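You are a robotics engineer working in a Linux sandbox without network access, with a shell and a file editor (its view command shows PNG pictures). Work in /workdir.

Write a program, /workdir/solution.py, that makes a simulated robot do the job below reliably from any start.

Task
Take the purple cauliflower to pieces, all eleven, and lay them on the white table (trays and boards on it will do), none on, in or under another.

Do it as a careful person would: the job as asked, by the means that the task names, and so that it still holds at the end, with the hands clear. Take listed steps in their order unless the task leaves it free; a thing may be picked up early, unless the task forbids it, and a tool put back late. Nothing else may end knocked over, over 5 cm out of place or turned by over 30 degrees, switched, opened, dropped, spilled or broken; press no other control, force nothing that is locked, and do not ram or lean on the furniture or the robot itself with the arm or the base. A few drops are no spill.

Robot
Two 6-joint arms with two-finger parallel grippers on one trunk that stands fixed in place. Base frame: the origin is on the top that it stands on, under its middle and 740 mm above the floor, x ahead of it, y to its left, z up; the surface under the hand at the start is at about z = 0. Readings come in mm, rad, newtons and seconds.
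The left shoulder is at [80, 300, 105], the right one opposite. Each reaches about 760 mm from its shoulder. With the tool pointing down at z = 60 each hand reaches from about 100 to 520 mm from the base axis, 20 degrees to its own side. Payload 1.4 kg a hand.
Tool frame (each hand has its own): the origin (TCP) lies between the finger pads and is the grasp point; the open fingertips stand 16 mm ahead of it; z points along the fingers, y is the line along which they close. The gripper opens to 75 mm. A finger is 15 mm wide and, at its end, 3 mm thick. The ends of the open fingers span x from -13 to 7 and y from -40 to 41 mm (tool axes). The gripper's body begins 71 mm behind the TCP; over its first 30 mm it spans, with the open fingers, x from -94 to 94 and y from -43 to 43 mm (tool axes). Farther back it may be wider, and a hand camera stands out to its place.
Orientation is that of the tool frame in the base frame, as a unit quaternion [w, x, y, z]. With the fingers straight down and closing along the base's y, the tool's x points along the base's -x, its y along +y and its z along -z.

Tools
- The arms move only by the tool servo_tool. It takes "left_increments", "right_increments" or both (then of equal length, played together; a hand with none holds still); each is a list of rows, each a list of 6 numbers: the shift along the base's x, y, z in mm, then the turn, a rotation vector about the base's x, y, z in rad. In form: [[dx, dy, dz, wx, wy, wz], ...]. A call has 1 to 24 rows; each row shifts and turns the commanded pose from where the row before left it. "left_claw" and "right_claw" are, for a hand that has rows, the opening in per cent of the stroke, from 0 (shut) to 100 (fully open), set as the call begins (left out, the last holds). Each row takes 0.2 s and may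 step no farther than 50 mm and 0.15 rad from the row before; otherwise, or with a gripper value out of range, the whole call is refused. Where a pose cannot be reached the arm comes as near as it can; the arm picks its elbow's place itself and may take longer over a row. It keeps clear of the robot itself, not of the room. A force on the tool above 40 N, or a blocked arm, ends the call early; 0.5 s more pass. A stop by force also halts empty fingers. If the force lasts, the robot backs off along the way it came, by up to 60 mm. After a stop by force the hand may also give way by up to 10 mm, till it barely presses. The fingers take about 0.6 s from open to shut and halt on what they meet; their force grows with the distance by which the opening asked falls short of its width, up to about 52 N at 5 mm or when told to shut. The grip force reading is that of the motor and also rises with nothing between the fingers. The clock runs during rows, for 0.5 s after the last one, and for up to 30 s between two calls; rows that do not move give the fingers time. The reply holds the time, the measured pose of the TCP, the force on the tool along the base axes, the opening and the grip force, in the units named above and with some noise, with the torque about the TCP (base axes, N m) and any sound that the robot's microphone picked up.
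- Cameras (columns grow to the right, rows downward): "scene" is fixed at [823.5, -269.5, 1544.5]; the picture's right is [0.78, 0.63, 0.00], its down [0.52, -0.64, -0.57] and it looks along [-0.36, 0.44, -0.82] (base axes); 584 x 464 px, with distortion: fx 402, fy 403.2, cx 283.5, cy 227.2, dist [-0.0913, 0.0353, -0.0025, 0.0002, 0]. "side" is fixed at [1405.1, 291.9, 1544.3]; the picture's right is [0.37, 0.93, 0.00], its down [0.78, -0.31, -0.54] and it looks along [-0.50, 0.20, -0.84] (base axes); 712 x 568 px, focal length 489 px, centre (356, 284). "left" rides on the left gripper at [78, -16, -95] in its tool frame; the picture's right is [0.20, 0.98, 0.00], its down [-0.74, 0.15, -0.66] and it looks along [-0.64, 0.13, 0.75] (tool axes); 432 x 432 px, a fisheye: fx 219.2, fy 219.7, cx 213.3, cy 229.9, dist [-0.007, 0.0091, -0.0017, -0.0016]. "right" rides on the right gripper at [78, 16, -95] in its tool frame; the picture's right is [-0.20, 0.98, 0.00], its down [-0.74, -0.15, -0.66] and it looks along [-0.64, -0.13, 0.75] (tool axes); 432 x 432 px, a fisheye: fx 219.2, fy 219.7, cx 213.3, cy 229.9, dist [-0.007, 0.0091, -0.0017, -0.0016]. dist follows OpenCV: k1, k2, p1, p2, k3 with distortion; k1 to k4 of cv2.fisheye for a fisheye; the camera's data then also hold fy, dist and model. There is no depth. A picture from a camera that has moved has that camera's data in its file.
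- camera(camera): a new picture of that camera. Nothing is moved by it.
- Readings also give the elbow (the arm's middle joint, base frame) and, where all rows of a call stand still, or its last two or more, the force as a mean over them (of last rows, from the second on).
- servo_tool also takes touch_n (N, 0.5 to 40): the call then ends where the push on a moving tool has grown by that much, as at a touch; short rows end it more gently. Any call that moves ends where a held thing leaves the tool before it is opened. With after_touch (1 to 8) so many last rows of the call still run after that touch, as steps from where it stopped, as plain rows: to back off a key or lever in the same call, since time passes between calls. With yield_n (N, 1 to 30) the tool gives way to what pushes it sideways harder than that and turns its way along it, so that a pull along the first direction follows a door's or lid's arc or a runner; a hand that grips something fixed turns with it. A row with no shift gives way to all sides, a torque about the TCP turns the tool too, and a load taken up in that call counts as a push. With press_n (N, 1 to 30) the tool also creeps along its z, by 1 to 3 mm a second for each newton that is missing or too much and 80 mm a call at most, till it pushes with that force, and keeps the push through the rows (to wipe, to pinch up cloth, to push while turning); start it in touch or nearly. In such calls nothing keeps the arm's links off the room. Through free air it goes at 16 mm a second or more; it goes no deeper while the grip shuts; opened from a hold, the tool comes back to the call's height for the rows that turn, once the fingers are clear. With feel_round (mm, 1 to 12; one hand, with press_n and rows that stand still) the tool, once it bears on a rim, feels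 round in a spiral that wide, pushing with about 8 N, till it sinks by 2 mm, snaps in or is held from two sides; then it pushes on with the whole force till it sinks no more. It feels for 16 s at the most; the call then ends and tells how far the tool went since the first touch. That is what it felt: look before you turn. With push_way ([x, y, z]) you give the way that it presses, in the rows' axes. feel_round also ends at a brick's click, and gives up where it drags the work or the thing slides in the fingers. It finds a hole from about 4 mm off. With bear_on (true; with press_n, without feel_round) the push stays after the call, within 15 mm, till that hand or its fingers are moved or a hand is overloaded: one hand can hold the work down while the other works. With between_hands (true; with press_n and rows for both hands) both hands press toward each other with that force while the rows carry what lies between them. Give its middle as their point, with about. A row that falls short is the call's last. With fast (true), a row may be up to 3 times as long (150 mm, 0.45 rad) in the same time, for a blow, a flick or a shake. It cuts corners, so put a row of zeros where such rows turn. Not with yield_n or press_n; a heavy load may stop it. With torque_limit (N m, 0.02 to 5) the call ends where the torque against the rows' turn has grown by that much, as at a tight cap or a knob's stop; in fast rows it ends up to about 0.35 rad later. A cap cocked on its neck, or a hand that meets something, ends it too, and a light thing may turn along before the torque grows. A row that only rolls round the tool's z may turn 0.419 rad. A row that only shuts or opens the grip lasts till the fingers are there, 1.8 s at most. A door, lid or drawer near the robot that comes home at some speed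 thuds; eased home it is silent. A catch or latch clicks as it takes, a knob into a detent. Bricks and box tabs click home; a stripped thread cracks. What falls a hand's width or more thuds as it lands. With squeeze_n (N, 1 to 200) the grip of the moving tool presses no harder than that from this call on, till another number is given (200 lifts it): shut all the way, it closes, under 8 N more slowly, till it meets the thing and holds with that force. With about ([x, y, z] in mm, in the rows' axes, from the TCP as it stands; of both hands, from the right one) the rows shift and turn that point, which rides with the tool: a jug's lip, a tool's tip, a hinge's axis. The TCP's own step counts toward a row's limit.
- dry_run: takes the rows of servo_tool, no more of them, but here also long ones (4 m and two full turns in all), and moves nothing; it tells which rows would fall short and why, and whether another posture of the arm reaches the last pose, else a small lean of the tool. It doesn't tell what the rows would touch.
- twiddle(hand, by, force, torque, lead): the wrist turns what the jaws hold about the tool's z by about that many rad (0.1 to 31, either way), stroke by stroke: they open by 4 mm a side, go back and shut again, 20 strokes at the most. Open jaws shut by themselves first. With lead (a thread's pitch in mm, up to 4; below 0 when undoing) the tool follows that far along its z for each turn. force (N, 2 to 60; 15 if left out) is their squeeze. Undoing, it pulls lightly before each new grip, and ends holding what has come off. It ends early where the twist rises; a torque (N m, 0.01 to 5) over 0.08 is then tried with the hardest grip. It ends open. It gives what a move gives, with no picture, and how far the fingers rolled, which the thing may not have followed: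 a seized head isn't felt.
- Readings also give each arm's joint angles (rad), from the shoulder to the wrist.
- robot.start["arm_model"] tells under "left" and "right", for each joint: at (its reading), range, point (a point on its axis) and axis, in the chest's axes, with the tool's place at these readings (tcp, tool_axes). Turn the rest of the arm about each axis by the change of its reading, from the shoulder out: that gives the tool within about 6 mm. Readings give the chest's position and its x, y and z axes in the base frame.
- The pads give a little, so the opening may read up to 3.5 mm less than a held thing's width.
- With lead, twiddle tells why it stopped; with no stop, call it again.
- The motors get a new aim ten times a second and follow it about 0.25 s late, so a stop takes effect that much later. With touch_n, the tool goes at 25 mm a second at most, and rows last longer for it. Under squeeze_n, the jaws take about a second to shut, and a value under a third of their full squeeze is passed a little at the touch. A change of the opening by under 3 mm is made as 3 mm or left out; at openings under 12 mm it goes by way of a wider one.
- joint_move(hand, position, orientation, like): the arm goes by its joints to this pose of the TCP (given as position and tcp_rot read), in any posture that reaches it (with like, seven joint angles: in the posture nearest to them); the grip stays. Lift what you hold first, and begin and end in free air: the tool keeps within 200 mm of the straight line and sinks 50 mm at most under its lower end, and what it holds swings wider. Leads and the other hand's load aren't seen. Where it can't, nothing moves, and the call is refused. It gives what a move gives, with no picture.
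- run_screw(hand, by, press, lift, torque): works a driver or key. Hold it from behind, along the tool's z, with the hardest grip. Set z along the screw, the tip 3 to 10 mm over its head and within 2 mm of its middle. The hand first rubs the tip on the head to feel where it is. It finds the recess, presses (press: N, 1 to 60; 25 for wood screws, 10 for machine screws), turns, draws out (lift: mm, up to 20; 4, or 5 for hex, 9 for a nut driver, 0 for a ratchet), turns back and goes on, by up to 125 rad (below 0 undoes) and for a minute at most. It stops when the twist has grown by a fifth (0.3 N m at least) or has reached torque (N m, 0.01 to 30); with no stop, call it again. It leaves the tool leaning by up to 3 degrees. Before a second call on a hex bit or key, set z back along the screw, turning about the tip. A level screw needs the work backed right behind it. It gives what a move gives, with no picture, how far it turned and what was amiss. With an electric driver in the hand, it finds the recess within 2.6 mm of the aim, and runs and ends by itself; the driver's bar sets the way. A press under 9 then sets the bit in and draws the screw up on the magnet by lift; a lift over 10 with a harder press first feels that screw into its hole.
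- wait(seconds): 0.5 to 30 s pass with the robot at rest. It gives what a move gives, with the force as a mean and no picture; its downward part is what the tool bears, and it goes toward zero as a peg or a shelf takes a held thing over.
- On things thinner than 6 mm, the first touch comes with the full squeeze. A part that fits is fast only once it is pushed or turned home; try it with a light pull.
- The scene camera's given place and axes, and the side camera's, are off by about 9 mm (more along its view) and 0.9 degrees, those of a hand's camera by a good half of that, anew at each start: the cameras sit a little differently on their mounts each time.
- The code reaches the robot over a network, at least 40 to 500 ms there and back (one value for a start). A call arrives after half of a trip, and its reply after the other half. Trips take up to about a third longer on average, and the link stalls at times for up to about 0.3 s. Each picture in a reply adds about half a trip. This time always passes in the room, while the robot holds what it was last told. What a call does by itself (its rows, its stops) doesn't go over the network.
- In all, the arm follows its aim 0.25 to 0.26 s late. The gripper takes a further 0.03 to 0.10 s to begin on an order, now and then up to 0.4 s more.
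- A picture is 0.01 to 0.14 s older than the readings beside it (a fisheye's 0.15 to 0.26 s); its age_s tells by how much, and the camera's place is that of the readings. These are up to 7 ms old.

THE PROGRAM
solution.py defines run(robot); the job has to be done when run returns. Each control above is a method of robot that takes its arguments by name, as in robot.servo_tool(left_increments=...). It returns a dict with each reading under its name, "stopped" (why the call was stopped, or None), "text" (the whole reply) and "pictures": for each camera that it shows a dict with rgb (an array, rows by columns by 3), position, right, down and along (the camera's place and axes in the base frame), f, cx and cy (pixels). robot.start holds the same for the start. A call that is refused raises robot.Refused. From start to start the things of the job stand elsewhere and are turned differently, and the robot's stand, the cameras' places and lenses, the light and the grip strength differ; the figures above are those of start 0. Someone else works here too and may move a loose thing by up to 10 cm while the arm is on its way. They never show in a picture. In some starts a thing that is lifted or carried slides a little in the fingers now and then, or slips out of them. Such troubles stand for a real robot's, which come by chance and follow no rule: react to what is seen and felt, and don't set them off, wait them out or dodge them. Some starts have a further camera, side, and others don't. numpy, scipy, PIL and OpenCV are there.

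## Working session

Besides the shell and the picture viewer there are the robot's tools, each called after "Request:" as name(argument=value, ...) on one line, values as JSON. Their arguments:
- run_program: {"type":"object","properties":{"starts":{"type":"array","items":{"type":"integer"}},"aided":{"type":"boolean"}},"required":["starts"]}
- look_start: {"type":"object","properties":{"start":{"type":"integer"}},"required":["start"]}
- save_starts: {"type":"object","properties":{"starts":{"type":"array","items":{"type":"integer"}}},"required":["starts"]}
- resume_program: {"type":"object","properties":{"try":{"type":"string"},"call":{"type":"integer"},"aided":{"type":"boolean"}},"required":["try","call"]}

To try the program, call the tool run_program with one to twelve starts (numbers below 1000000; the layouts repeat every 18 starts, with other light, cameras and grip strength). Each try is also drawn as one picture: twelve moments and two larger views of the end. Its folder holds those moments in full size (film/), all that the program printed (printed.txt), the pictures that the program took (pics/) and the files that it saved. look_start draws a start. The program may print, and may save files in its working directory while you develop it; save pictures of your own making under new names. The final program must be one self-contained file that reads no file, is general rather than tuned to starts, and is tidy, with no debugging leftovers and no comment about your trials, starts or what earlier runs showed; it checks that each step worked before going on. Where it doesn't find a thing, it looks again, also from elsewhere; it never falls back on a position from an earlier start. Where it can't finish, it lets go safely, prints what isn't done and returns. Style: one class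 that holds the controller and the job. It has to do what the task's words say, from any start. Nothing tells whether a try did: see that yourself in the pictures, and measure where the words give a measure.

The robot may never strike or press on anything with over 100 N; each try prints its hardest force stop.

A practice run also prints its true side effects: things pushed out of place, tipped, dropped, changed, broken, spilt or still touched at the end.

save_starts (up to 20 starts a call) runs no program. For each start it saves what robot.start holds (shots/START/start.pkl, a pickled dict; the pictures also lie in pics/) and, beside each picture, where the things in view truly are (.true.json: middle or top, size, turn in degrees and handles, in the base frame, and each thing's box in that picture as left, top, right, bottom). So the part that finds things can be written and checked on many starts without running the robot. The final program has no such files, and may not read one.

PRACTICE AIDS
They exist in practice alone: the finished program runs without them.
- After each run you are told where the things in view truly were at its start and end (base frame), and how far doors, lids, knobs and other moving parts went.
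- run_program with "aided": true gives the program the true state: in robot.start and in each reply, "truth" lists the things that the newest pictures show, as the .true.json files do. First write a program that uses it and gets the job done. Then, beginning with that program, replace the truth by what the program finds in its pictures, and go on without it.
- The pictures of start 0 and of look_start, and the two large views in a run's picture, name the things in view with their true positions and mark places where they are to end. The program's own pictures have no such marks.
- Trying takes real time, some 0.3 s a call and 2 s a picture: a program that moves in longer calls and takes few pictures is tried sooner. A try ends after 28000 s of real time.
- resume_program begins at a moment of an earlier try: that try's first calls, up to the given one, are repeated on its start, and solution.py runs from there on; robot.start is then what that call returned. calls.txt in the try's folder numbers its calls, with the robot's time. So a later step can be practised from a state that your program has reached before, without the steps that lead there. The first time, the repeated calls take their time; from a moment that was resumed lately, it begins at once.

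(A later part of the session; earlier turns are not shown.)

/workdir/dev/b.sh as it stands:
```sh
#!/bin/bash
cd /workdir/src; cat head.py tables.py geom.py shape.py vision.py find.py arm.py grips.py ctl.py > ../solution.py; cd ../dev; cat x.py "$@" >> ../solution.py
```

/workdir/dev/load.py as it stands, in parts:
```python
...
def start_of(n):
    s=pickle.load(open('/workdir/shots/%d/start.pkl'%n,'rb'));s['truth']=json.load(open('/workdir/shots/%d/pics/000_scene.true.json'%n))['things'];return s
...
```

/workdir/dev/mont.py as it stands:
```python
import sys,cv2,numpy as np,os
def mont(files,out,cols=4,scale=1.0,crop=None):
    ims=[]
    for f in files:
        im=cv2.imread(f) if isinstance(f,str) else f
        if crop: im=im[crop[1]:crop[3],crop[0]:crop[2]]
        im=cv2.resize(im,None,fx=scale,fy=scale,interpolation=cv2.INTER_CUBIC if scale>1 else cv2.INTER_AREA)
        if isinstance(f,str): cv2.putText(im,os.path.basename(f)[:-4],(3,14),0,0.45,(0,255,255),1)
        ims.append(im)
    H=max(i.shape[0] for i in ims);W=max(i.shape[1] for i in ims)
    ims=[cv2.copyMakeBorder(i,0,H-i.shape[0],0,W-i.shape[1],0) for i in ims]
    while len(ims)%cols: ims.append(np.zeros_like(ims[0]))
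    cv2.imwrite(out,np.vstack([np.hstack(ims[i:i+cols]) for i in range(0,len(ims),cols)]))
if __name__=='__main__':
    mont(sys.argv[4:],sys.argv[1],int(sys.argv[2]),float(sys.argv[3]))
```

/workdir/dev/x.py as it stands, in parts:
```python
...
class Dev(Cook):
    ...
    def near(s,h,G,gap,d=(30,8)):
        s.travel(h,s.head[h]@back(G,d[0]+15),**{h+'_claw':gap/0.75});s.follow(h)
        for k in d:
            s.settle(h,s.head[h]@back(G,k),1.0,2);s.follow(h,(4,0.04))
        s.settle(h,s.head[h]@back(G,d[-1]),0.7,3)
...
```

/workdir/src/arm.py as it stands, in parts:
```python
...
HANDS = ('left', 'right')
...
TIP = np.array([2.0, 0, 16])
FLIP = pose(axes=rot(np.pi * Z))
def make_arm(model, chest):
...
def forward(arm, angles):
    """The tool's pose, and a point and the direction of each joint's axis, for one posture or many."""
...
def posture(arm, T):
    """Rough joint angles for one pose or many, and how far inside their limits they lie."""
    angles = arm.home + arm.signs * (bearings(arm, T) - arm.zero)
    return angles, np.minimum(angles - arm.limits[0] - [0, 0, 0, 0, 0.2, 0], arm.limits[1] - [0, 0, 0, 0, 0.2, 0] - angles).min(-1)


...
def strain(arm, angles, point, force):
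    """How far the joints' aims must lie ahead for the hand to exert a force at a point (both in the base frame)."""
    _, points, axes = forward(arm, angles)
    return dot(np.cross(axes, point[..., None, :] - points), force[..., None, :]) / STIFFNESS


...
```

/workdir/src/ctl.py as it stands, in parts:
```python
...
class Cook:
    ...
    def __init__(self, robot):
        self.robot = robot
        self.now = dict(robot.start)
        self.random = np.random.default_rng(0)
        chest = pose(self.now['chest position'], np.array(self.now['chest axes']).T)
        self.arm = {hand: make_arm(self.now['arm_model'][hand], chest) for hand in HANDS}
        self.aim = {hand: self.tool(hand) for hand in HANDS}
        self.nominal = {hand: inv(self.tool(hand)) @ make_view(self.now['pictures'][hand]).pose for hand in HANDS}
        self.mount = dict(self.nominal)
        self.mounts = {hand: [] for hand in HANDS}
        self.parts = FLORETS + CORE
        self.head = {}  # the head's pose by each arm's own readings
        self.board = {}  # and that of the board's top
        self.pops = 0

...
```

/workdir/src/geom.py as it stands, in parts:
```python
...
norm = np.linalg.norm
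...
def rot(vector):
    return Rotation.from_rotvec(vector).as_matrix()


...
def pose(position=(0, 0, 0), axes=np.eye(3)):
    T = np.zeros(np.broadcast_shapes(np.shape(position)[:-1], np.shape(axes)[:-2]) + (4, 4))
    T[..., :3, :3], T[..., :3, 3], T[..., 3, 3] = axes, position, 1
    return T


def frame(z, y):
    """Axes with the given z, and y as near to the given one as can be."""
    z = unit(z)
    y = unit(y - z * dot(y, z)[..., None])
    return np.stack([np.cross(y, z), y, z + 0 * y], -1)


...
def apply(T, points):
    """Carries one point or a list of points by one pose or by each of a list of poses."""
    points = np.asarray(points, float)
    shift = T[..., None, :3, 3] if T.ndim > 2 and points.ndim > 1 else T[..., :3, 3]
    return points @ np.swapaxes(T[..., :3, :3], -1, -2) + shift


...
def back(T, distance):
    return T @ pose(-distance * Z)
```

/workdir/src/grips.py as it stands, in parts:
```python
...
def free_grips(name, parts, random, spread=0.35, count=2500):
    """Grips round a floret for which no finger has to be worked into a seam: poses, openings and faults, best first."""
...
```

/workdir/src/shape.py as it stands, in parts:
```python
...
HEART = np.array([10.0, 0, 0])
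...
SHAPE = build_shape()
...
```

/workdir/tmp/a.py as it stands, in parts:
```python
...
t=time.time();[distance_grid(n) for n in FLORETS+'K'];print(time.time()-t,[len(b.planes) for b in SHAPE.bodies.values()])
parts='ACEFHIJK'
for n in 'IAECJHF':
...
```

```bash
cd /workdir && cat src/shape.py src/vision.py src/find.py && head -c 1500 src/tables.py && cat dev/ws.py dev/f1.py dev/f2.py dev/f3.py dev/load.py dev/pr.sh
```

```text
# ---------------------------------------------------------------- the cauliflower's shape
# Its frame: x from the stem to the tip along the edge where the two cut faces meet, z up the upright cut face, and the
# florets on the side of -y. Each floret is a cone from the heart, cut off at its root.

HEART = np.array([10.0, 0, 0])
ROOT = 35.5
CORNERS = dict(
    tip=(0, 45), AB=(31, 90), BD=(61.3, 90), DG=(95.2, 90), GI=(112.2, 90), Is=(142, 90),
    AC=(30.7, 0), CF=(63.4, 0), FH=(95.2, 0), HJ=(114.5, 0), Js=(142, 0), IJ=(141, 46.6),
    ABC=(37.5, 45), BCE=(55.5, 44.1), BDE=(65.2, 60.6), CEF=(64.9, 28.8), DEG=(85.9, 59.1), EFH=(84.5, 32.5),
    EGH=(95.1, 46.5), GHIJ=(111.6, 45.8))
OUTLINES = dict(
    A='tip AB ABC AC', B='AB BD BDE BCE ABC', C='AC CF CEF BCE ABC', D='BD DG DEG BDE', E='BCE BDE DEG EGH EFH CEF',
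    F='CF FH EFH CEF', G='DG GI GHIJ EGH DEG', H='FH HJ GHIJ EGH EFH', I='GI Is IJ GHIJ', J='HJ Js IJ GHIJ')
FLORETS = ''.join(OUTLINES)
CORE = 'K'
BOARD = np.array([120.0, 100.0, 12.0])  # half its length, half its width, and its thickness


def direction(polar, round_x):
    a, b = np.radians(polar), np.radians(round_x)
    return np.stack([np.cos(a), -np.sin(a) * np.cos(b), np.sin(a) * np.sin(b)], -1)


def corner(name):
    return direction(*CORNERS[name])


def convex(points):
    """A convex body by its outermost points in evenly spread directions."""
    i = np.arange(150) + 0.5
    ways = direction(np.degrees(np.arccos(1 - i / 75)), i * 137.508)
    points = points[np.unique((points @ ways.T).argmax(0))]
    return SimpleNamespace(points=points, planes=ConvexHull(points).equations, middle=points.mean(0))


def build_shape():
    radius = np.array([[int(row[i:i + 2]) for i in range(0, len(row), 2)] for row in RADIUS.split()], float)
    shade = np.array([[-1 if c == '.' else int(c) for c in row] for row in SHADE.split()])
    rows, columns = np.indices((shade.shape[0] + 1, shade.shape[1] + 1))
    radius = ndimage.map_coordinates(radius, [rows / 2, columns / 2], order=3, mode='nearest')
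    ways = direction(columns * 1.5, 90 - rows * 1.5)
    nodes = HEART + ways * radius[..., None]
    smooth = ways * ndimage.gaussian_filter(radius, 1.2)[..., None]
    normals = unit(np.cross(np.gradient(smooth, axis=1), np.gradient(smooth, axis=0)))
    normals *= np.sign((normals * ways).sum(-1, keepdims=True))
    index = rows * rows.shape[1] + columns
    quads = np.stack([index[:-1, :-1], index[:-1, 1:], index[1:, 1:], index[1:, :-1]], -1).reshape(-1, 4)
    nodes = nodes.reshape(-1, 3)
    cells, normals = nodes[quads].mean(1), unit(normals.reshape(-1, 3)[quads].mean(1))
    depth, axis, roots = [], {}, {}
    for name, outline in OUTLINES.items():
        ring = np.array([corner(c) for c in outline.split()])
        walls = unit(np.cross(ring, np.roll(ring, 1, 0)))
        depth.append((unit(cells - HEART) @ walls.T * np.sign(walls @ ring.mean(0))).min(1))
        axis[name] = unit(np.average(unit(cells - HEART), 0, (depth[-1] > 0) * norm(cells[:, 1:], axis=1)))
        roots[name] = HEART + ring * (ROOT / (ring @ axis[name]))[:, None]
    owner = np.array(list(FLORETS))[np.argmax(depth, 0)]
    bodies = {name: convex(np.vstack([cells[(owner == name) & (np.max(depth, 0) > 0)], roots[name]]))
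              for name in FLORETS}
    stem = np.vstack([-46 * X + 23 * direction(np.full(5, 90), np.linspace(0, 90, 5)), -46 * X])
    bodies[CORE] = convex(np.vstack([stem, *roots.values()]))
    purple = shade.ravel() >= 0
    return SimpleNamespace(nodes=nodes, quads=quads[purple], cells=cells[purple], normals=normals[purple],
                           shade=0.1 * shade.ravel()[purple], owner=owner[purple], axis=axis, bodies=bodies)


SHAPE = build_shape()


def distance_to(body, points):
    """How far points lie outside a convex body; below 0 inside."""
    return (points @ body.planes[:, :3].T + body.planes[:, 3]).max(-1)


def hidden_by(body, points, eye):
    """Which points have the body between them and the eye."""
    at_point = points @ body.planes[:, :3].T + body.planes[:, 3] + 1.0
    at_eye = body.planes[:, :3] @ eye + body.planes[:, 3] + 1.0
    share = at_point / (at_point - at_eye + 1e-9)
    enter = np.where(at_point > at_eye, share, 0).max(1)
    leave = np.where(at_point > at_eye, 1, share).min(1)
    return enter < leave


# ---------------------------------------------------------------- pictures

def make_view(picture):
    rgb = np.asarray(picture['rgb']).astype(np.float32)
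    soft = cv2.GaussianBlur(rgb, (0, 0), 0.7)
    white = soft[(soft.min(2) > 0.75 * soft.max(2)) & (soft.min(2) > 0.6 * np.percentile(soft, 85))]
    if len(white) > 1000:
        soft *= np.median(white.mean(1, keepdims=True) / white, 0)
    red, green, blue = soft[..., 0], soft[..., 1], soft[..., 2]
    purple = (np.minimum(red, blue) - green) / (np.maximum(red, blue) + 15)
    yellow = ((red + green) / 2 - blue) / (red + 15) * (green > 0.62 * red)
    mask = cv2.morphologyEx((purple > 0.11).astype(np.uint8), cv2.MORPH_OPEN, np.ones((2, 2)))
    return SimpleNamespace(
        grey=rgb.mean(2), soft=soft, purple=purple, yellow=yellow,
        mask=cv2.morphologyEx(mask, cv2.MORPH_CLOSE, np.ones((7, 7))),
        dark=((soft.max(2) < 0.42 * np.percentile(soft, 85)) & (purple < 0.11)).astype(np.float32),
        focal=np.array([picture['f'], picture.get('fy', picture['f'])]), centre=np.array([picture['cx'], picture['cy']]),
        fisheye=picture.get('model') == 'fisheye', dist=np.array(picture.get('dist', np.zeros(5)), float),
        pose=pose(picture['position'], square(np.column_stack([picture['right'], picture['down'], picture['along']]))))


def project(view, points):
    """Pixels of points that are given in the camera's frame."""
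    k = view.dist
    if view.fisheye:
        off = np.hypot(points[..., 0], points[..., 1]) + 1e-9
        angle = np.arctan2(off, points[..., 2])
        a = np.minimum(angle ** 2, 2.0)
        flat = points[..., :2] * (angle * (1 + a * (k[0] + a * (k[1] + a * (k[2] + a * k[3])))) / off)[..., None]
    else:
        x, y = points[..., 0] / points[..., 2], points[..., 1] / points[..., 2]
        r = np.minimum(x * x + y * y, 2.0)
        gain = 1 + r * (k[0] + r * (k[1] + r * k[4]))
        flat = np.stack([x * gain + 2 * k[2] * x * y + k[3] * (r + 2 * x * x),
                         y * gain + 2 * k[3] * x * y + k[2] * (r + 2 * y * y)], -1)
    return flat * view.focal + view.centre


def rays(view, pixels):
    """Directions, in the camera's frame, in which pixels are seen."""
    want = flat = (np.asarray(pixels, float) - view.centre) / view.focal
    for _ in range(8):
        size = norm(flat, axis=-1, keepdims=True) + 1e-9
        way = np.concatenate([flat * np.sin(size) / size, np.cos(size)] if view.fisheye else [flat, size * 0 + 1], -1)
        flat = flat + want - (project(view, way) - view.centre) / view.focal
    return unit(way)


def sample(image, pixels):
    pixels = np.asarray(pixels, float)
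    return ndimage.map_coordinates(image, [pixels[..., 1], pixels[..., 0]], order=1, mode='nearest')


def within(view, pixels, margin=3):
    return ((pixels > margin) & (pixels < np.array(view.grey.shape[::-1]) - 1 - margin)).all(-1)


def contrast(image, mask, scale):
    """The detail of a picture at one scale inside a mask, evened out in strength."""
    def blur(values, sigma):
        return cv2.GaussianBlur(values * mask, (0, 0), sigma) / (cv2.GaussianBlur(mask, (0, 0), sigma) + 1e-4)
    detail = blur(image, 0.3 * scale) - blur(image, 1.2 * scale)
    return detail / (np.sqrt(blur(detail ** 2, 2 * scale)) + 0.03)


def render(view, T, parts):
    """Draws the purple of the parts of a head at T in the camera's frame: its mask, its shade and the cells seen."""
    eye = inv(T)[:3, 3]
    facing = (unit(eye - SHAPE.cells) * SHAPE.normals).sum(1)
    seen = np.flatnonzero(np.isin(SHAPE.owner, list(parts)) & (facing > -0.1))
    for name in parts:
        hidden = hidden_by(SHAPE.bodies[name], SHAPE.cells[seen] + 2 * SHAPE.normals[seen], eye)
        seen = seen[~hidden | (SHAPE.owner[seen] == name)]
    seen = seen[np.argsort(-norm(SHAPE.cells[seen] - eye, axis=1))]
    corners = np.round(16 * project(view, apply(T, SHAPE.nodes))).astype(np.int32)[SHAPE.quads[seen]]
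    shade = np.zeros_like(view.grey)
    for quad, value in zip(corners, 1 + SHAPE.shade[seen]):
        cv2.fillConvexPoly(shade, quad, value, cv2.LINE_4, 4)
    return (shade > 0).astype(np.float32), shade, seen, facing[seen]


def edge_matches(view, image, pixels, out, reach, least):
    """The pixels where an image falls off most steeply along the outward directions, and whether it does so enough."""
    steps = np.arange(-reach - 2, reach + 2.1, 0.5)
    line = pixels[:, None] + out[:, None] * steps[:, None]
    values = sample(cv2.GaussianBlur(image.astype(np.float32), (0, 0), 1.0), line)
    drop = values[:, :-8] - values[:, 8:]
    best = (drop * (1 - 0.25 * np.abs(steps[4:-4]) / reach)).argmax(1)
    near = np.clip(drop - 0.6 * drop[np.arange(len(drop)), best, None], 0, None) * (np.abs(np.arange(drop.shape[1]) - best[:, None]) < 5)
    found = pixels + out * (near @ steps[4:-4] / (near.sum(1) + 1e-9))[:, None]
    return found, (near.max(1, initial=0) > 0.4 * least) & (sample(view.dark, found + 3 * out) < 0.5) & within(view, found)


def outline_matches(view, T, mask, seen, reach):
    """Points on the drawn purple's outline, its outward direction there, and where the real outline lies, if it does."""
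    points = SHAPE.nodes[np.unique(SHAPE.quads[seen])]
    pixels = project(view, apply(T, points))
    soft = cv2.GaussianBlur(cv2.morphologyEx(mask, cv2.MORPH_CLOSE, np.ones((7, 7))), (0, 0), 2.0)
    level = sample(soft, pixels)
    rim = np.flatnonzero((level < 0.68) & within(view, pixels) & (sample(ndimage.maximum_filter(view.dark, 5), pixels) < 0.5))
    rim = rim[np.argsort(level[rim])]
    rim = rim[np.unique(pixels[rim] // 5, axis=0, return_index=True)[1]]
    out = -unit(np.stack([sample(slope, pixels[rim]) for slope in np.gradient(soft)[::-1]], -1))
    return points[rim], out, *edge_matches(view, view.mask, pixels[rim], out, reach, 0.55)


def board_matches(view, B, reach):
    """Likewise for the outline of the board, whose top is at B in the camera's frame."""
    eye, points, outward = inv(B)[:3, 3], [], []
    for way in (X, Y, -X, -Y):
        edge = way * BOARD - Z * BOARD * (eye @ way > np.abs(way) @ BOARD)
        points.append(edge + np.linspace(-0.9, 0.9, 25)[:, None] * np.cross(Z, way) * BOARD)
        outward.append(np.tile(way, (25, 1)))
    points, outward = np.vstack(points), np.vstack(outward)
    pixels = project(view, apply(B, points))
    out = unit(project(view, apply(B, points + np.cross(Z, outward))) - pixels)[:, ::-1] * [-1, 1]
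    found, good = edge_matches(view, view.yellow.clip(0, None), pixels, out, reach, 0.17)
    return points, out, found, good & (sample(view.mask, found + 3 * out) < 0.5) & within(view, pixels)


def patch_matches(real, drawn, pixels, reach):
    """Where the patches of the drawn picture round some pixels lie in the real one, and how alike they are."""
    half = 8 + reach // 3
    pad = half + reach
    real, drawn = np.pad(real, pad), np.pad(drawn, pad)
    found, alike = pixels.copy(), np.zeros(len(pixels))
    for i, (x, y) in enumerate(np.round(pixels).astype(int) + pad):
        score = cv2.matchTemplate(real[y - pad:y + pad + 1, x - pad:x + pad + 1],
                                  drawn[y - half:y + half + 1, x - half:x + half + 1], cv2.TM_CCORR_NORMED)
        _, best, _, (u, v) = cv2.minMaxLoc(score)
        if 0 < u < 2 * reach and 0 < v < 2 * reach:
            low, high = score[[v, v - 1], [u - 1, u]], score[[v, v + 1], [u + 1, u]]
            found[i] += np.array([u, v]) - reach + 0.5 * (high - low) / (2 * best - low - high + 1e-9)
            alike[i] = best
    return found, alike


def track(view, T, B, parts, slack=(10.0, 0.08), reaches=(27, 12, 5, 3)):
    """Fits the poses of the head (T) and of the board that it lies on (B, or None) in the camera's frame to a picture.

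    Returns both, and the share of the head's outline that fits."""
    start, light, real_mask = T, np.log(view.grey + 10), view.mask.astype(np.float32)
    middle = np.mean([SHAPE.bodies[name].middle for name in parts], 0)
    trust = np.r_[np.repeat(1 / np.array(slack), 3), 0.02, 0.02, 2]
    for reach in reaches:
        mask, shade, seen, facing = render(view, T, parts)
        edge, out, found, good = outline_matches(view, T, mask, seen, reach)
        if good.sum() < 8:
            return start, B, 0.0
        cells = SHAPE.cells[seen[facing > 0.3]]
        pixels = project(view, apply(T, cells))
        pick = np.flatnonzero(within(view, pixels) & (sample(ndimage.minimum_filter(mask, 7), pixels) > 0.5))
        pick = pick[np.unique(pixels[pick] // (9 + reach // 3), axis=0, return_index=True)[1]]
        scale = 2.8 + 0.08 * reach
        real, drawn = contrast(light, real_mask, scale) * real_mask, contrast(shade, mask, scale) * mask
        spots, alike = patch_matches(real, drawn, pixels[pick], reach)
        matches = [(edge, out, found, 0.6 * good)]
        matches += [(cells[pick], np.tile(way, (len(pick), 1)), spots, np.clip(3 * (alike - 0.45), 0, 1)) for way in np.eye(2)]
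        rim = board_matches(view, T if B is None else B, reach + 2)
        matches.append((*rim[:3], rim[3] * (B is not None)))
        points, ways, targets, weight = (np.concatenate(column) for column in zip(*matches))
        on_board = np.arange(len(points)) >= len(points) - len(rim[0])
        for width in np.geomspace(reach, 0.7 + reach / 20, 12):
            plane = T if B is None else B
            there, pivot = np.where(on_board[:, None], apply(plane, points), apply(T, points)), apply(T, middle)
            now = project(view, there)
            slopes = 10 * np.stack([((project(view, there + 0.1 * way) - now) * ways).sum(1) for way in (X, Y, Z)], 1)
            miss = ((targets - now) * ways).sum(1)
            off = np.where(on_board | (np.arange(len(points)) < len(edge)), miss, norm(targets - now, axis=1))
            w = weight / (1 + (off / width) ** 2) / max(1, width / 3)
            turning = np.cross(there - pivot, slopes)
            sliding = np.c_[slopes @ plane[:3, :2], turning @ plane[:3, 2]] * on_board[:, None]
            back = np.r_[apply(start, middle) - pivot, rotvec(start[:3, :3] @ T[:3, :3].T), 0, 0, 0]
            rows = np.vstack([np.c_[slopes, turning, sliding] * w[:, None], np.diag(trust)])
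            step = np.linalg.lstsq(rows, np.r_[miss * w, back * trust], rcond=None)[0]
            motion = pose(step[:3]) @ about(pivot, step[3:6])
            T = motion @ T
            if B is not None:
                B = motion @ pose(B[:3, :2] @ step[6:8]) @ about(pivot, step[8] * B[:3, 2]) @ B
    pixel = norm(apply(T, middle)) / view.focal[0]
    return T, B, float(np.mean(good / (1 + (miss[:len(edge)] / max(1.5, 1.2 / pixel)) ** 2)))


def blobs(view, least):
    """The purple patches of a picture, the largest first, each as its pixels."""
    count, labels, stats, _ = cv2.connectedComponentsWithStats(view.mask)
    order = [i for i in np.argsort(-stats[:, cv2.CC_STAT_AREA]) if i and stats[i, cv2.CC_STAT_AREA] >= least]
    return [np.argwhere(labels == i)[:, ::-1].astype(float) for i in order]


def at_height(view, camera, pixels, height):
    """Where the rays through pixels meet a level plane."""
    ways = rays(view, pixels) @ camera[:3, :3].T
    return camera[:3, 3] + ways * ((height - camera[2, 3]) / np.minimum(ways[..., 2:], -0.02))


def find_board(view, camera, near):
    """The pose of the top of the yellow board round a point, roughly; None if there is none."""
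    grid = np.stack(np.meshgrid(np.arange(-240, 241, 3.0), np.arange(-240, 241, 3.0), [0]), -1)[:, :, 0] + [*near[:2], BOARD[2]]
    pixels = project(view, apply(inv(camera), grid))
    known = within(view, pixels) & (sample(view.dark + view.mask, pixels) < 0.5)
    vote = (np.clip((sample(view.yellow, pixels) - 0.22) * 10, -1, 1) * known).astype(np.float32)
    tried = []
    for turn in np.radians(np.arange(0, 180, 4)):
        inside = (np.abs((grid - grid[80, 80])[25:-25, 25:-25] @ rot(turn * Z)) < BOARD).all(-1)
        _, score, _, (u, v) = cv2.minMaxLoc(cv2.filter2D(vote, -1, inside.astype(np.float32) / inside.sum()))
        tried.append((score, pose(grid[v, u], rot(turn * Z))))
    score, B = max(tried, key=lambda item: item[0])
    return B if score > 0.25 else None


def recognise(view, camera, blob, parts, rests, board):
    """Finds the head that makes a purple patch by trying it in each resting pose at every turn round the vertical."""
    real = np.zeros_like(view.grey)
    real[blob[:, 1].astype(int), blob[:, 0].astype(int)] = 1
    tried = []
    for rest in rests:
        for turn in np.radians(np.arange(0, 360, 15)):
            T = pose(axes=rot(turn * Z)) @ rest
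            dome = apply(T, SHAPE.cells[np.isin(SHAPE.owner, list(parts))]).mean(0)
            T = pose(at_height(view, camera, blob.mean(0), dome[2]) - dome) @ T
            for again in (True, False):
                mask = render(view, inv(camera) @ T, parts)[0]
                if again and mask.any():
                    real_at, drawn_at = at_height(view, camera, [blob.mean(0), np.argwhere(mask).mean(0)[::-1]], dome[2])
                    T = pose(real_at - drawn_at) @ T
            tried.append(((mask * real).sum() / np.maximum(mask, real).sum(), T))
    best, B = (None, None, 0.0), None if board is None else inv(camera) @ board
    for _, T in sorted(tried, key=lambda item: -item[0])[:8]:
        best = max(best, track(view, inv(camera) @ T, B, parts, (10, 0.1), (20, 10, 5, 3)), key=lambda fit: fit[2])
        if best[2] > 0.7:
            break
    return best


def fingertip(view, apex, root):
    """The pixel of a dark fingertip's apex before a light ground, near where apex and root of the finger are expected."""
    along = unit(apex - root)
    across = np.array([-along[1], along[0]])
    ahead, aside = np.arange(-45, 30, 0.25), np.arange(-32, 32.1, 0.25)
    strip = sample(cv2.GaussianBlur(view.grey, (0, 0), 0.5), apex + ahead[:, None, None] * along + aside[:, None] * across)
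    light, dark, base = np.percentile(strip[-120:], 60), np.percentile(strip[:80], 8), slice(0, 40)
    for _ in range(2):
        labels, count = ndimage.label(strip < (light + dark) / 2)
        sizes = np.bincount(labels[base].ravel(), minlength=count + 2)
        finger = labels == 1 + sizes[1:].argmax()
        top = np.flatnonzero(finger.any(1)).max(initial=0)
        if not 60 < top < len(ahead) - 24:
            return None
        column = np.nonzero(finger[top - 6:top + 1])[1].mean()
        light = np.median(strip[top + 8:top + 24, max(0, int(column) - 20):int(column) + 20])
        dark, base = np.percentile(strip[top - 60:top][finger[top - 60:top]], 25), slice(top - 60, top - 20)
    return apex + ahead[top] * along + (aside[0] + 0.25 * column) * across


def true_mount(view, mount, gap):
    """Corrects a hand camera's pose in the tool's frame by where the two fingertips show; None if they do not fit."""
    tips = np.array([[7, side * (gap / 2 + 1.3), 16] for side in (-1, 1)])
    expected = [project(view, apply(inv(mount), points)) for points in (tips, tips * [1, 1.12, 1] - 30 * Z)]
    seen = [fingertip(view, apex, root) for apex, root in zip(*expected)]
    if seen[0] is None or seen[1] is None:
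        return None

    def shifted(x):
        return pose(mount[:3, 3] + x[:3], rot(np.radians(x[3:])) @ mount[:3, :3])

    def misses(x):
        return np.r_[(project(view, apply(inv(shifted(x)), tips)) - seen).ravel() / 0.4, x[:3] / 6, x[3:] / 0.4]

    fit = least_squares(misses, np.zeros(6))
    return shifted(fit.x) if np.abs(fit.fun).max() < 3 else None
# The cauliflower's dome by direction from its heart. Columns run from the tip (0 degrees) to the stem (144 degrees),
# rows from the upright cut face to the one that it lies on.
# Its radius in mm, two digits for every 3 degrees:
RADIUS = """
76717071737374767570687275788082818082807879818281818283828585858282817976737975676561595755535151
76717071747474777672707377798283828283817980838584838486868584838384838280747476716865605755535151
76717171747475777774727479808283838484827981858686868686868584838585848482757577767269656057535351
76717171757575777775737680818283848484827982858686868686858483838585848482767577777571696560585651
76717173757576777775747781818283848483827981848585868686868482818484848381767677777472706861585651
76717174767676787875747781818283848382817979838485868686868582828484848381767677767372706860545251
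76717275767676787875747780818283838383828078818486878786868482848585858281787677757372706860535251
76717276767677787876747679808183838384848278798487878786858283858586858381807677757271696761575651
76717376777677787876757578808183838384858379798286878684838184858585858381807777757471696661605651
76717376777676787877757578808183838385858379787983848382818184848484848280797576767573706562605651
76717376777676787978767577808183838384848279787981828081818386858484848281787575767673696561565551
76717475777676798079777576798184848483828079798083848384848485858585848281787676767573696561595651
76717475777676798079787675778184848381807980828486878786868483838484exec(open('/workdir/dev/load.py').read())
def wall(a,b):
    c=[k for k in OUTLINES[a].split() if k in OUTLINES[b].split()];n=unit(np.cross(corner(c[0]),corner(c[1])));n*=np.sign(n@(SHAPE.axis[b]-SHAPE.axis[a]));return n,corner(c[0]),corner(c[1])
def evaluate(a,parts,S,z,y):
    R=frame(z,y);y,z=R[:,1],R[:,2];B=SHAPE.bodies[a]
    d,w=np.meshgrid(np.arange(0,30,2.),np.arange(0,70,1.),indexing='ij');best=None;W=[]
    for x in(-4,0,4):
        P=S+x*R[:,0]-d[...,None]*z-w[...,None]*y;W.append(np.where(distance_to(B,P)<0,w,0).max(1))
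    W=np.array(W);i,j=np.unravel_index(W.argmax(),W.shape);width=W.max()
    if width<12: return None
    p=S+(i-1)*4*R[:,0]-2*j*z-width*y;n=B.planes[(B.planes[:,:3]@p+B.planes[:,3]).argmax(),:3]
    up=max(0,-n@z) if j==0 else 0;side=abs(n@R[:,0]);lap=2*(W.max(0)>=width-2).nonzero()[0].max()
    f1=S-(width+1)*y+np.array([x*R[:,0]+k*z-t*y for x in(-5,5) for k in np.arange(-24,14,4) for t in(0,4)])
    f2=S+np.array([x*R[:,0]+k*z+t*y for x in(-5,5) for k in np.arange(-24,-5,3) for t in(0,2)])
    free=min([distance_to(SHAPE.bodies[k],f1).min() for k in parts if k!=a]+[f1[:,2].min()]);free2=min(distance_to(SHAPE.bodies[k],f2).min() for k in parts)
    return dict(width=width,up=up,side=side,lap=lap,free=free,free2=free2)
def search(a,b,parts,top=2):
    n,c0,c1=wall(a,b);down=unit(-Z+n*n[2]);lat=np.cross(n,down);out=[];A,B=SHAPE.bodies[a],SHAPE.bodies[b]
    u,k=np.meshgrid(np.arange(-90,90,1.),np.arange(-95,40,1.),indexing='ij')
    for sw in np.radians(np.arange(-45,46,15)):
        d=np.cos(sw)*down+np.sin(sw)*lat;l=np.cross(n,d);P=HEART+u[...,None]*l+k[...,None]*d
        ins=(np.maximum(distance_to(A,P),distance_to(B,P))<1.5)&(P[...,2]>2)
        for i in range(6,len(u)-6,3):
            if min(ins[i-5].sum(),ins[i+5].sum())<8: continue
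            j=ins[i-4:i+5].any(0).argmax();S=P[i,j];dep=ins[i].nonzero()[0].max()-j
            for t1 in(-20,-10,0,10,20):
                for t2 in(-20,-10,0,10,20):
                    Rr=rot(np.radians(t1)*l+np.radians(t2)*d);e=evaluate(a,parts,S,Rr@d,Rr@n)
                    if e and e['free']>0 and e['free2']>-1.5:
                        sc=-abs(t1)/20-abs(t2)/14-4*e['up']-3*max(0,e['side']-.3)+min(e['lap'],8)/6+min(dep,20)/8+4*(-d[2])-abs(ins[i-4].argmax()-ins[i+4].argmax())/8
                        out.append((sc,S,Rr@d,Rr@n,t1,t2,dep,e))
    print(a,'|',b,'in',parts,'slope %.0f'%np.degrees(np.arcsin(abs(n[2]))))
    for o in sorted(out,key=lambda o:-o[0])[:top]: print('  %.1f'%o[0],o[1].round().tolist(),o[2].round(2).tolist(),o[3].round(2).tolist(),o[4:6],'dep',o[6],{k:round(float(v),1) for k,v in o[7].items()})
if __name__=='__main__':
    for t in sys.argv[1:]: search(t[0],t[1],t[3:]+'K',1)
def run(robot):
    g=Dev(robot);M=Mtruth(robot.start);h='left' if M[1,3]>-60 else 'right'
    g.travel(h,g.eye_pose(h,np.array([280,0,0.]),330))
    v,cam=g.picture(h);b=blobs(v,150);c=at_height(v,cam,b[0].mean(0),55);print(len(b),c,M[:3,3])
    g.travel(h,g.eye_pose(h,c,210))
    v,cam=g.picture(h);b=blobs(v,150);T,a,n=recognise(v,cam,b[0],g.parts,[pose([0,0,12])]);g.head[h]=cam@T;print(a,n,(inv(M)@cam@T)[:3,3],np.degrees(rotvec(inv(M)@cam@T)),[m[:3,3] for m in g.mounts[h]])
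    g.keep('w%d'%round(M[0,3]))
    print('\n'*2500)
def run(robot):
    g=Dev(robot,'w435');h='left';gap=48
    d=unit((np.array([458,87,0])-g.arm[h].points[0])*[1,1,0]);R=np.column_stack([np.cross(d,Z),d,Z]);goal=pose(np.array([458,87,12])-40*d-R@[20,-37,0],R)
    sc,G,path=g.turn_plan(h,[26,-43,70],[0.12,-1,0],gap,goal);print(sc,len(path),G[:3,2]*100)
    g.near(h,G,gap);g.st('near',h)
    g.line(h,g.offset(h,g.head[h]@G),4);g.st('down',h)
    g.press(h,4,-Z);g.st('press',h)
    g.jaws(h,0,8,squeeze_n=9);g.st('shut',h)
    A=g.aim[h];rel=inv(g.tool(h))@g.head[h]
    g.play({h:[M@A for M in path]},2);g.head[h]=g.tool(h)@rel;g.st('turned',h)
    g.jaws(h,gap,3);g.head[h]=g.tool(h)@rel;g.line(h,back(g.aim[h],35));g.st('off',h);print(g.head[h],goal)
    g.keep('c0')
    print('\n'*2500)
def run(robot):
    g=Dev(robot,'c0_noD');h='left'
    w=W(g,h,'B',[57,-46,44],[-0.02,0.45,-0.89],[0.03,-0.89,-0.45],50)
    g.jaws(h,0,8,squeeze_n=7)
    w.push(12,.14);g.st('wig',h);rel(g);w.keep('c0_B1')
    g.jaws(h,g.gap(h)+10,4);g.st('open',h);rel(g)
    for k in range(4):
        w.tilt(0.08);w.push(14,.1,1);g.st('tilt',h);rel(g)
    end(4,4)
import pickle,time,sys,json,glob,os
for _f in('head','tables','geom','shape','vision','find','arm','grips'): exec(open('/workdir/src/%s.py'%_f).read())
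sys.path.insert(0,'/workdir/dev')
from mont import mont
np.set_printoptions(suppress=True,precision=1,linewidth=200)
def overlay(view,T,parts,size=130,zoom=2,text=''):
    mask=render(view,T,parts)[0];im=view.soft.clip(0,255).astype(np.uint8)[...,::-1].copy()
    c=project(view,apply(T,np.mean([SHAPE.bodies[n].middle for n in parts],0))).astype(int).clip(0,431)
    im=cv2.resize(cv2.copyMakeBorder(im,size,size,size,size,0)[c[1]:c[1]+2*size,c[0]:c[0]+2*size],None,fx=zoom,fy=zoom,interpolation=cv2.INTER_CUBIC)
    m=cv2.resize(cv2.copyMakeBorder(mask,size,size,size,size,0)[c[1]:c[1]+2*size,c[0]:c[0]+2*size],None,fx=zoom,fy=zoom)
    cv2.drawContours(im,cv2.findContours((m>0.5).astype(np.uint8),cv2.RETR_LIST,cv2.CHAIN_APPROX_NONE)[0],-1,(0,255,0),1)
    cv2.putText(im,text,(3,14),0,0.5,(0,0,255),1);return im
def start_of(n):
    s=pickle.load(open('/workdir/shots/%d/start.pkl'%n,'rb'));s['truth']=json.load(open('/workdir/shots/%d/pics/000_scene.true.json'%n))['things'];return s
def tool_of(s,h):
    q=s[h+'_tcp_rot'];return pose(s[h+'_position'],Rotation.from_quat([*q[1:],q[0]]).as_matrix())
def Mtruth(r):
    c=[t for t in r['truth'] if t['name']=='purple cauliflower'][0];return pose(c['centre'],rot(np.radians(c['yaw'])*Z))@pose([0,19.5,-19.5])
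from PIL import Image
def pic(f):
    d=json.load(open(f[:-4]+'.json'));d['rgb']=np.array(Image.open(f).convert('RGB'));return d
def over2(view,T,B,parts,zoom=1.0,text=''):
    mask=render(view,T,parts)[0];im=cv2.resize(view.soft.clip(0,255).astype(np.uint8)[...,::-1].copy(),None,fx=zoom,fy=zoom);m=cv2.resize(mask,None,fx=zoom,fy=zoom)
    cv2.drawContours(im,cv2.findContours((m>0.5).astype(np.uint8),cv2.RETR_LIST,cv2.CHAIN_APPROX_NONE)[0],-1,(0,255,0),1)
    if B is not None:
        p,o,f,g=board_matches(view,B,5)
        for q,k in zip(project(view,apply(B,p)),g): cv2.circle(im,tuple(((q+.5)*zoom-.5).round().astype(int).tolist()),1,(255,0,0) if k else (0,0,255),-1)
    cv2.putText(im,text,(3,14),0,0.5,(0,0,255),1);return im
#!/bin/bash
n=$(ls /workdir/runs | sort | tail -1 | cut -d_ -f1); [ -n "$1" ] && n=$1
for d in /workdir/runs/${n}_*; do basename $d; grep -v '^$' $d/printed.txt | cut -c1-${2:-230}; done
```

View /workdir/start0/pics/000_scene.png

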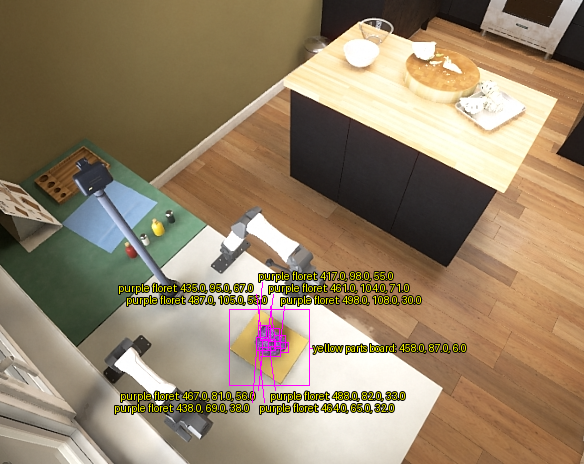

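```bash
cd /workdir && cat > src/stage.py <<'E'


# ---------------------------------------------------------------- where the two hands work together

POLE = np.array([10.0, 0])
PULL = 30.0  # N, about the most that a floret takes
KNUCKLES = np.array([(0, 0, 16), (-90, -50, -70), (-90, 50, -70), (10, -55, -70), (10, 55, -70), (100, 0, -105),
                     (-80, 0, -205), (-10, 0, -205), (-45, -36, -205), (-45, 36, -205)], float)


def hold_grips():
    """The two ways to take the core from the upright cut face, between its underside and the seat of floret D."""
    axes = frame([0, -1, -0.13], [0.11, -0.13, 0.985])
    return np.array([pose(np.array([17, -12, 15.5]) - R @ [0, 0, 16], R) for R in (axes, axes @ FLIP[:3, :3])])


def strain_cost(arm, T, point, force):
    """How awkward it is for an arm to reach tool poses and to pull there; also the middle line of the arm."""
    angles, margin = posture(arm, T)
    bent = angles + strain(arm, angles, point, force)
    (_, joints, _), (sprung, sprung_joints, _) = forward(arm, angles), forward(arm, bent)
    margin = np.min([margin, posture(arm, back(T, 60))[1], np.minimum(bent - arm.limits[0], arm.limits[1] - bent).min(1)], 0)
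    points = np.concatenate([apply(T, KNUCKLES), apply(sprung, KNUCKLES), joints[:, 3:], sprung_joints[:, 3:]], 1)
    low = np.minimum(points[..., 2].min(1), apply(sprung, 60 * Z)[:, 2] - 40)
    room = np.minimum(low - 75, norm(points[..., :2] - POLE, axis=2).min(1) - 120)
    jump = norm(sprung[:, :3, 3] - T[:, :3, 3], axis=1)
    cost = (np.maximum(0, 0.3 - margin) / 0.08) ** 2 + (np.maximum(0, -room) / 8) ** 2 + jump / 60
    return cost, angles, np.concatenate([joints[:, 2:], (joints[:, 2:3] + joints[:, 3:4]) / 2], 1)


def stage(arms, grips, faults, axis, random, near=None):
    """A pose of the head in which one arm can hold it and the other can pull along an axis.

    Each arm has a choice of grips. Returns the pose, the number of each arm's grip, and the cost."""
    count = 4000
    T = pose(random.uniform([250, -120, 130], [500, 120, 280], (count, 3)), Rotation.random(count, random).as_matrix())
    picks = np.stack([random.integers(len(choice), size=count) for choice in grips], 1)
    for spread in np.geomspace(0.5, 0.04, 7):
        force, heart = PULL * T[:, :3, :3] @ axis, apply(T, HEART)
        fits = [strain_cost(arm, T @ choice[pick], heart, sign * force)
                for arm, choice, pick, sign in zip(arms, grips, picks.T, (-1, 1))]
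        room = norm(fits[0][2][:, :, None] - fits[1][2][:, None], axis=3).min((1, 2))
        cost = fits[0][0] + fits[1][0] + faults[picks[:, 1]] + (np.maximum(0, 130 - room) / 10) ** 2 + heart[:, 2] / 150
        if near is not None:
            cost += 0.15 * norm(fits[near[0]][1] - near[1], axis=1)
        best = np.argsort(cost)[:int(300 * spread)]
        result = T[best[0]], picks[best[0]], cost[best[0]]
        parents = np.resize(best, 1500)
        T, picks, size = T[parents], picks[parents], spread * (np.arange(1500) >= len(best))[:, None]
        T = pose(T[:, :3, 3] + 100 * size * random.normal(size=(1500, 3)), rot(size * random.normal(size=(1500, 3))) @ T[:, :3, :3])
        fresh = random.random(1500) < 0.5 * size[:, 0]
        picks[fresh, 1] = random.integers(len(grips[1]), size=fresh.sum())
    return result
E
sed -i "s/'arm','grips')/'arm','grips','stage')/" dev/load.py; sed -i 's/grips.py ctl.py/grips.py stage.py ctl.py/' dev/b.sh
cat > dev/t3.py <<'E'
exec(open('/workdir/dev/load.py').read())
s=start_of(0);chest=pose(s['chest position'],np.array(s['chest axes']).T);arm={h:make_arm(s['arm_model'][h],chest) for h in HANDS}
rn=np.random.default_rng(0)
def show(name,parts,G,f,hold=None):
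    t=time.time();H=hold_grips() if hold is None else hold_grips()[[hold]]
    T,pk,c=stage([arm['right'],arm['left']],[H,G],f,SHAPE.axis[name],rn)
    o=[]
    for h,g,sg in(('right',H[pk[0]],-1),('left',G[pk[1]],1)):
        q,m=posture(arm[h],T@g);b=q+strain(arm[h],q,apply(T,HEART),sg*25*T[:3,:3]@SHAPE.axis[name])
        o.append('z%s m%.2f jump %.0f'%((T@g)[:3,2].round(1).tolist(),m,norm(forward(arm[h],b)[0][:3,3]-(T@g)[:3,3])))
    print(name,'cost %.1f fault %.1f'%(c,f[pk[1]]),pk,apply(T,HEART).round(),*o,'%.1fs'%(time.time()-t))
R=frame([-0.02,0.45,-0.89],[0.03,-0.89,-0.45]);G=np.array([pose(np.array([57,-46,44])-22*R[:,1]+12*R[:,2]-A@TIP,A) for A in(R,R@FLIP[:3,:3])])
for hold in(0,1):
    show('B','',G,np.zeros(2),hold)
    parts='ACEFHIJK'
    for n in 'ACIJHFE':
        g,w,f=free_grips(n,parts,rn)
        if len(g): show(n,parts,g[:40],f[:40],hold)
        else: print(n,'none')
        parts=parts.replace(n,'')
E
python3 dev/t3.py
```

```text
B cost 4.2 fault 0.0 [0 0] [ 274. -189.  160.] z[0.7, 0.4, -0.6] m0.61 jump 91 z[-0.3, -0.9, -0.4] m0.39 jump 66 0.3s
A cost 4.0 fault 0.5 [0 2] [ 326. -150.  179.] z[0.7, 0.7, -0.2] m0.32 jump 100 z[0.7, -0.7, -0.2] m0.35 jump 13 0.2s
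C cost 3.8 fault 0.4 [0 0] [330. -47. 215.] z[0.4, 0.9, 0.0] m0.45 jump 87 z[0.4, -0.9, -0.0] m0.46 jump 11 0.2s
I cost 11.6 fault 6.6 [0 5] [ 345. -176.  158.] z[0.4, 0.6, -0.7] m0.78 jump 107 z[0.9, -0.1, -0.4] m0.36 jump 71 0.2s
J cost 5.7 fault 1.8 [0 1] [254. -79. 237.] z[0.8, 0.6, -0.1] m0.39 jump 89 z[-0.1, -0.9, -0.5] m0.30 jump 26 0.2s
H cost 4.7 fault 1.7 [0 1] [236. -56. 220.] z[0.1, 0.9, -0.4] m0.49 jump 62 z[0.2, -1.0, -0.0] m0.40 jump 11 0.2s
F cost 3.2 fault 0.5 [0 2] [218.  -8. 208.] z[0.1, 1.0, -0.3] m0.50 jump 45 z[0.2, -1.0, -0.1] m0.36 jump 20 0.2s
E cost 3.6 fault 0.5 [ 0 26] [ 251. -164.  189.] z[0.5, 0.7, -0.4] m0.59 jump 78 z[0.2, -1.0, -0.1] m0.60 jump 14 0.3s
B cost 4.0 fault 0.0 [0 0] [ 239. -134.  156.] z[0.8, 0.4, -0.5] m0.42 jump 84 z[-0.4, -0.8, -0.5] m0.37 jump 65 0.3s
A cost 3.9 fault 0.5 [0 3] [ 277. -109.  153.] z[0.9, 0.4, -0.3] m0.41 jump 103 z[0.2, -1.0, -0.2] m0.32 jump 20 0.3s
C cost 5.1 fault 1.4 [0 2] [247. -70. 183.] z[0.8, 0.6, -0.3] m0.39 jump 89 z[0.2, -1.0, -0.1] m0.41 jump 37 0.3s
I cost 11.6 fault 6.7 [0 8] [ 428. -209.  211.] z[0.4, 0.7, -0.6] m0.45 jump 103 z[0.7, -0.7, 0.2] m0.47 jump 65 0.3s
J cost 5.8 fault 1.8 [0 1] [417. -37. 245.] z[0.1, 0.9, -0.5] m0.35 jump 92 z[0.6, -0.8, 0.1] m0.62 jump 27 0.3s
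H cost 10.7 fault 5.0 [ 0 14] [340. -29. 358.] z[0.3, 0.9, 0.3] m0.45 jump 69 z[0.6, -0.7, 0.3] m0.32 jump 95 0.3s
F cost 4.6 fault 1.0 [ 0 27] [193.  -6. 242.] z[-0.1, 1.0, -0.3] m0.58 jump 84 z[0.3, -0.9, -0.2] m0.64 jump 19 0.3s
E cost 4.6 fault 0.4 [ 0 23] [ 240. -134.  212.] z[0.8, 0.5, -0.5] m0.33 jump 78 z[-0.2, -0.9, -0.4] m0.42 jump 59 0.3s
```

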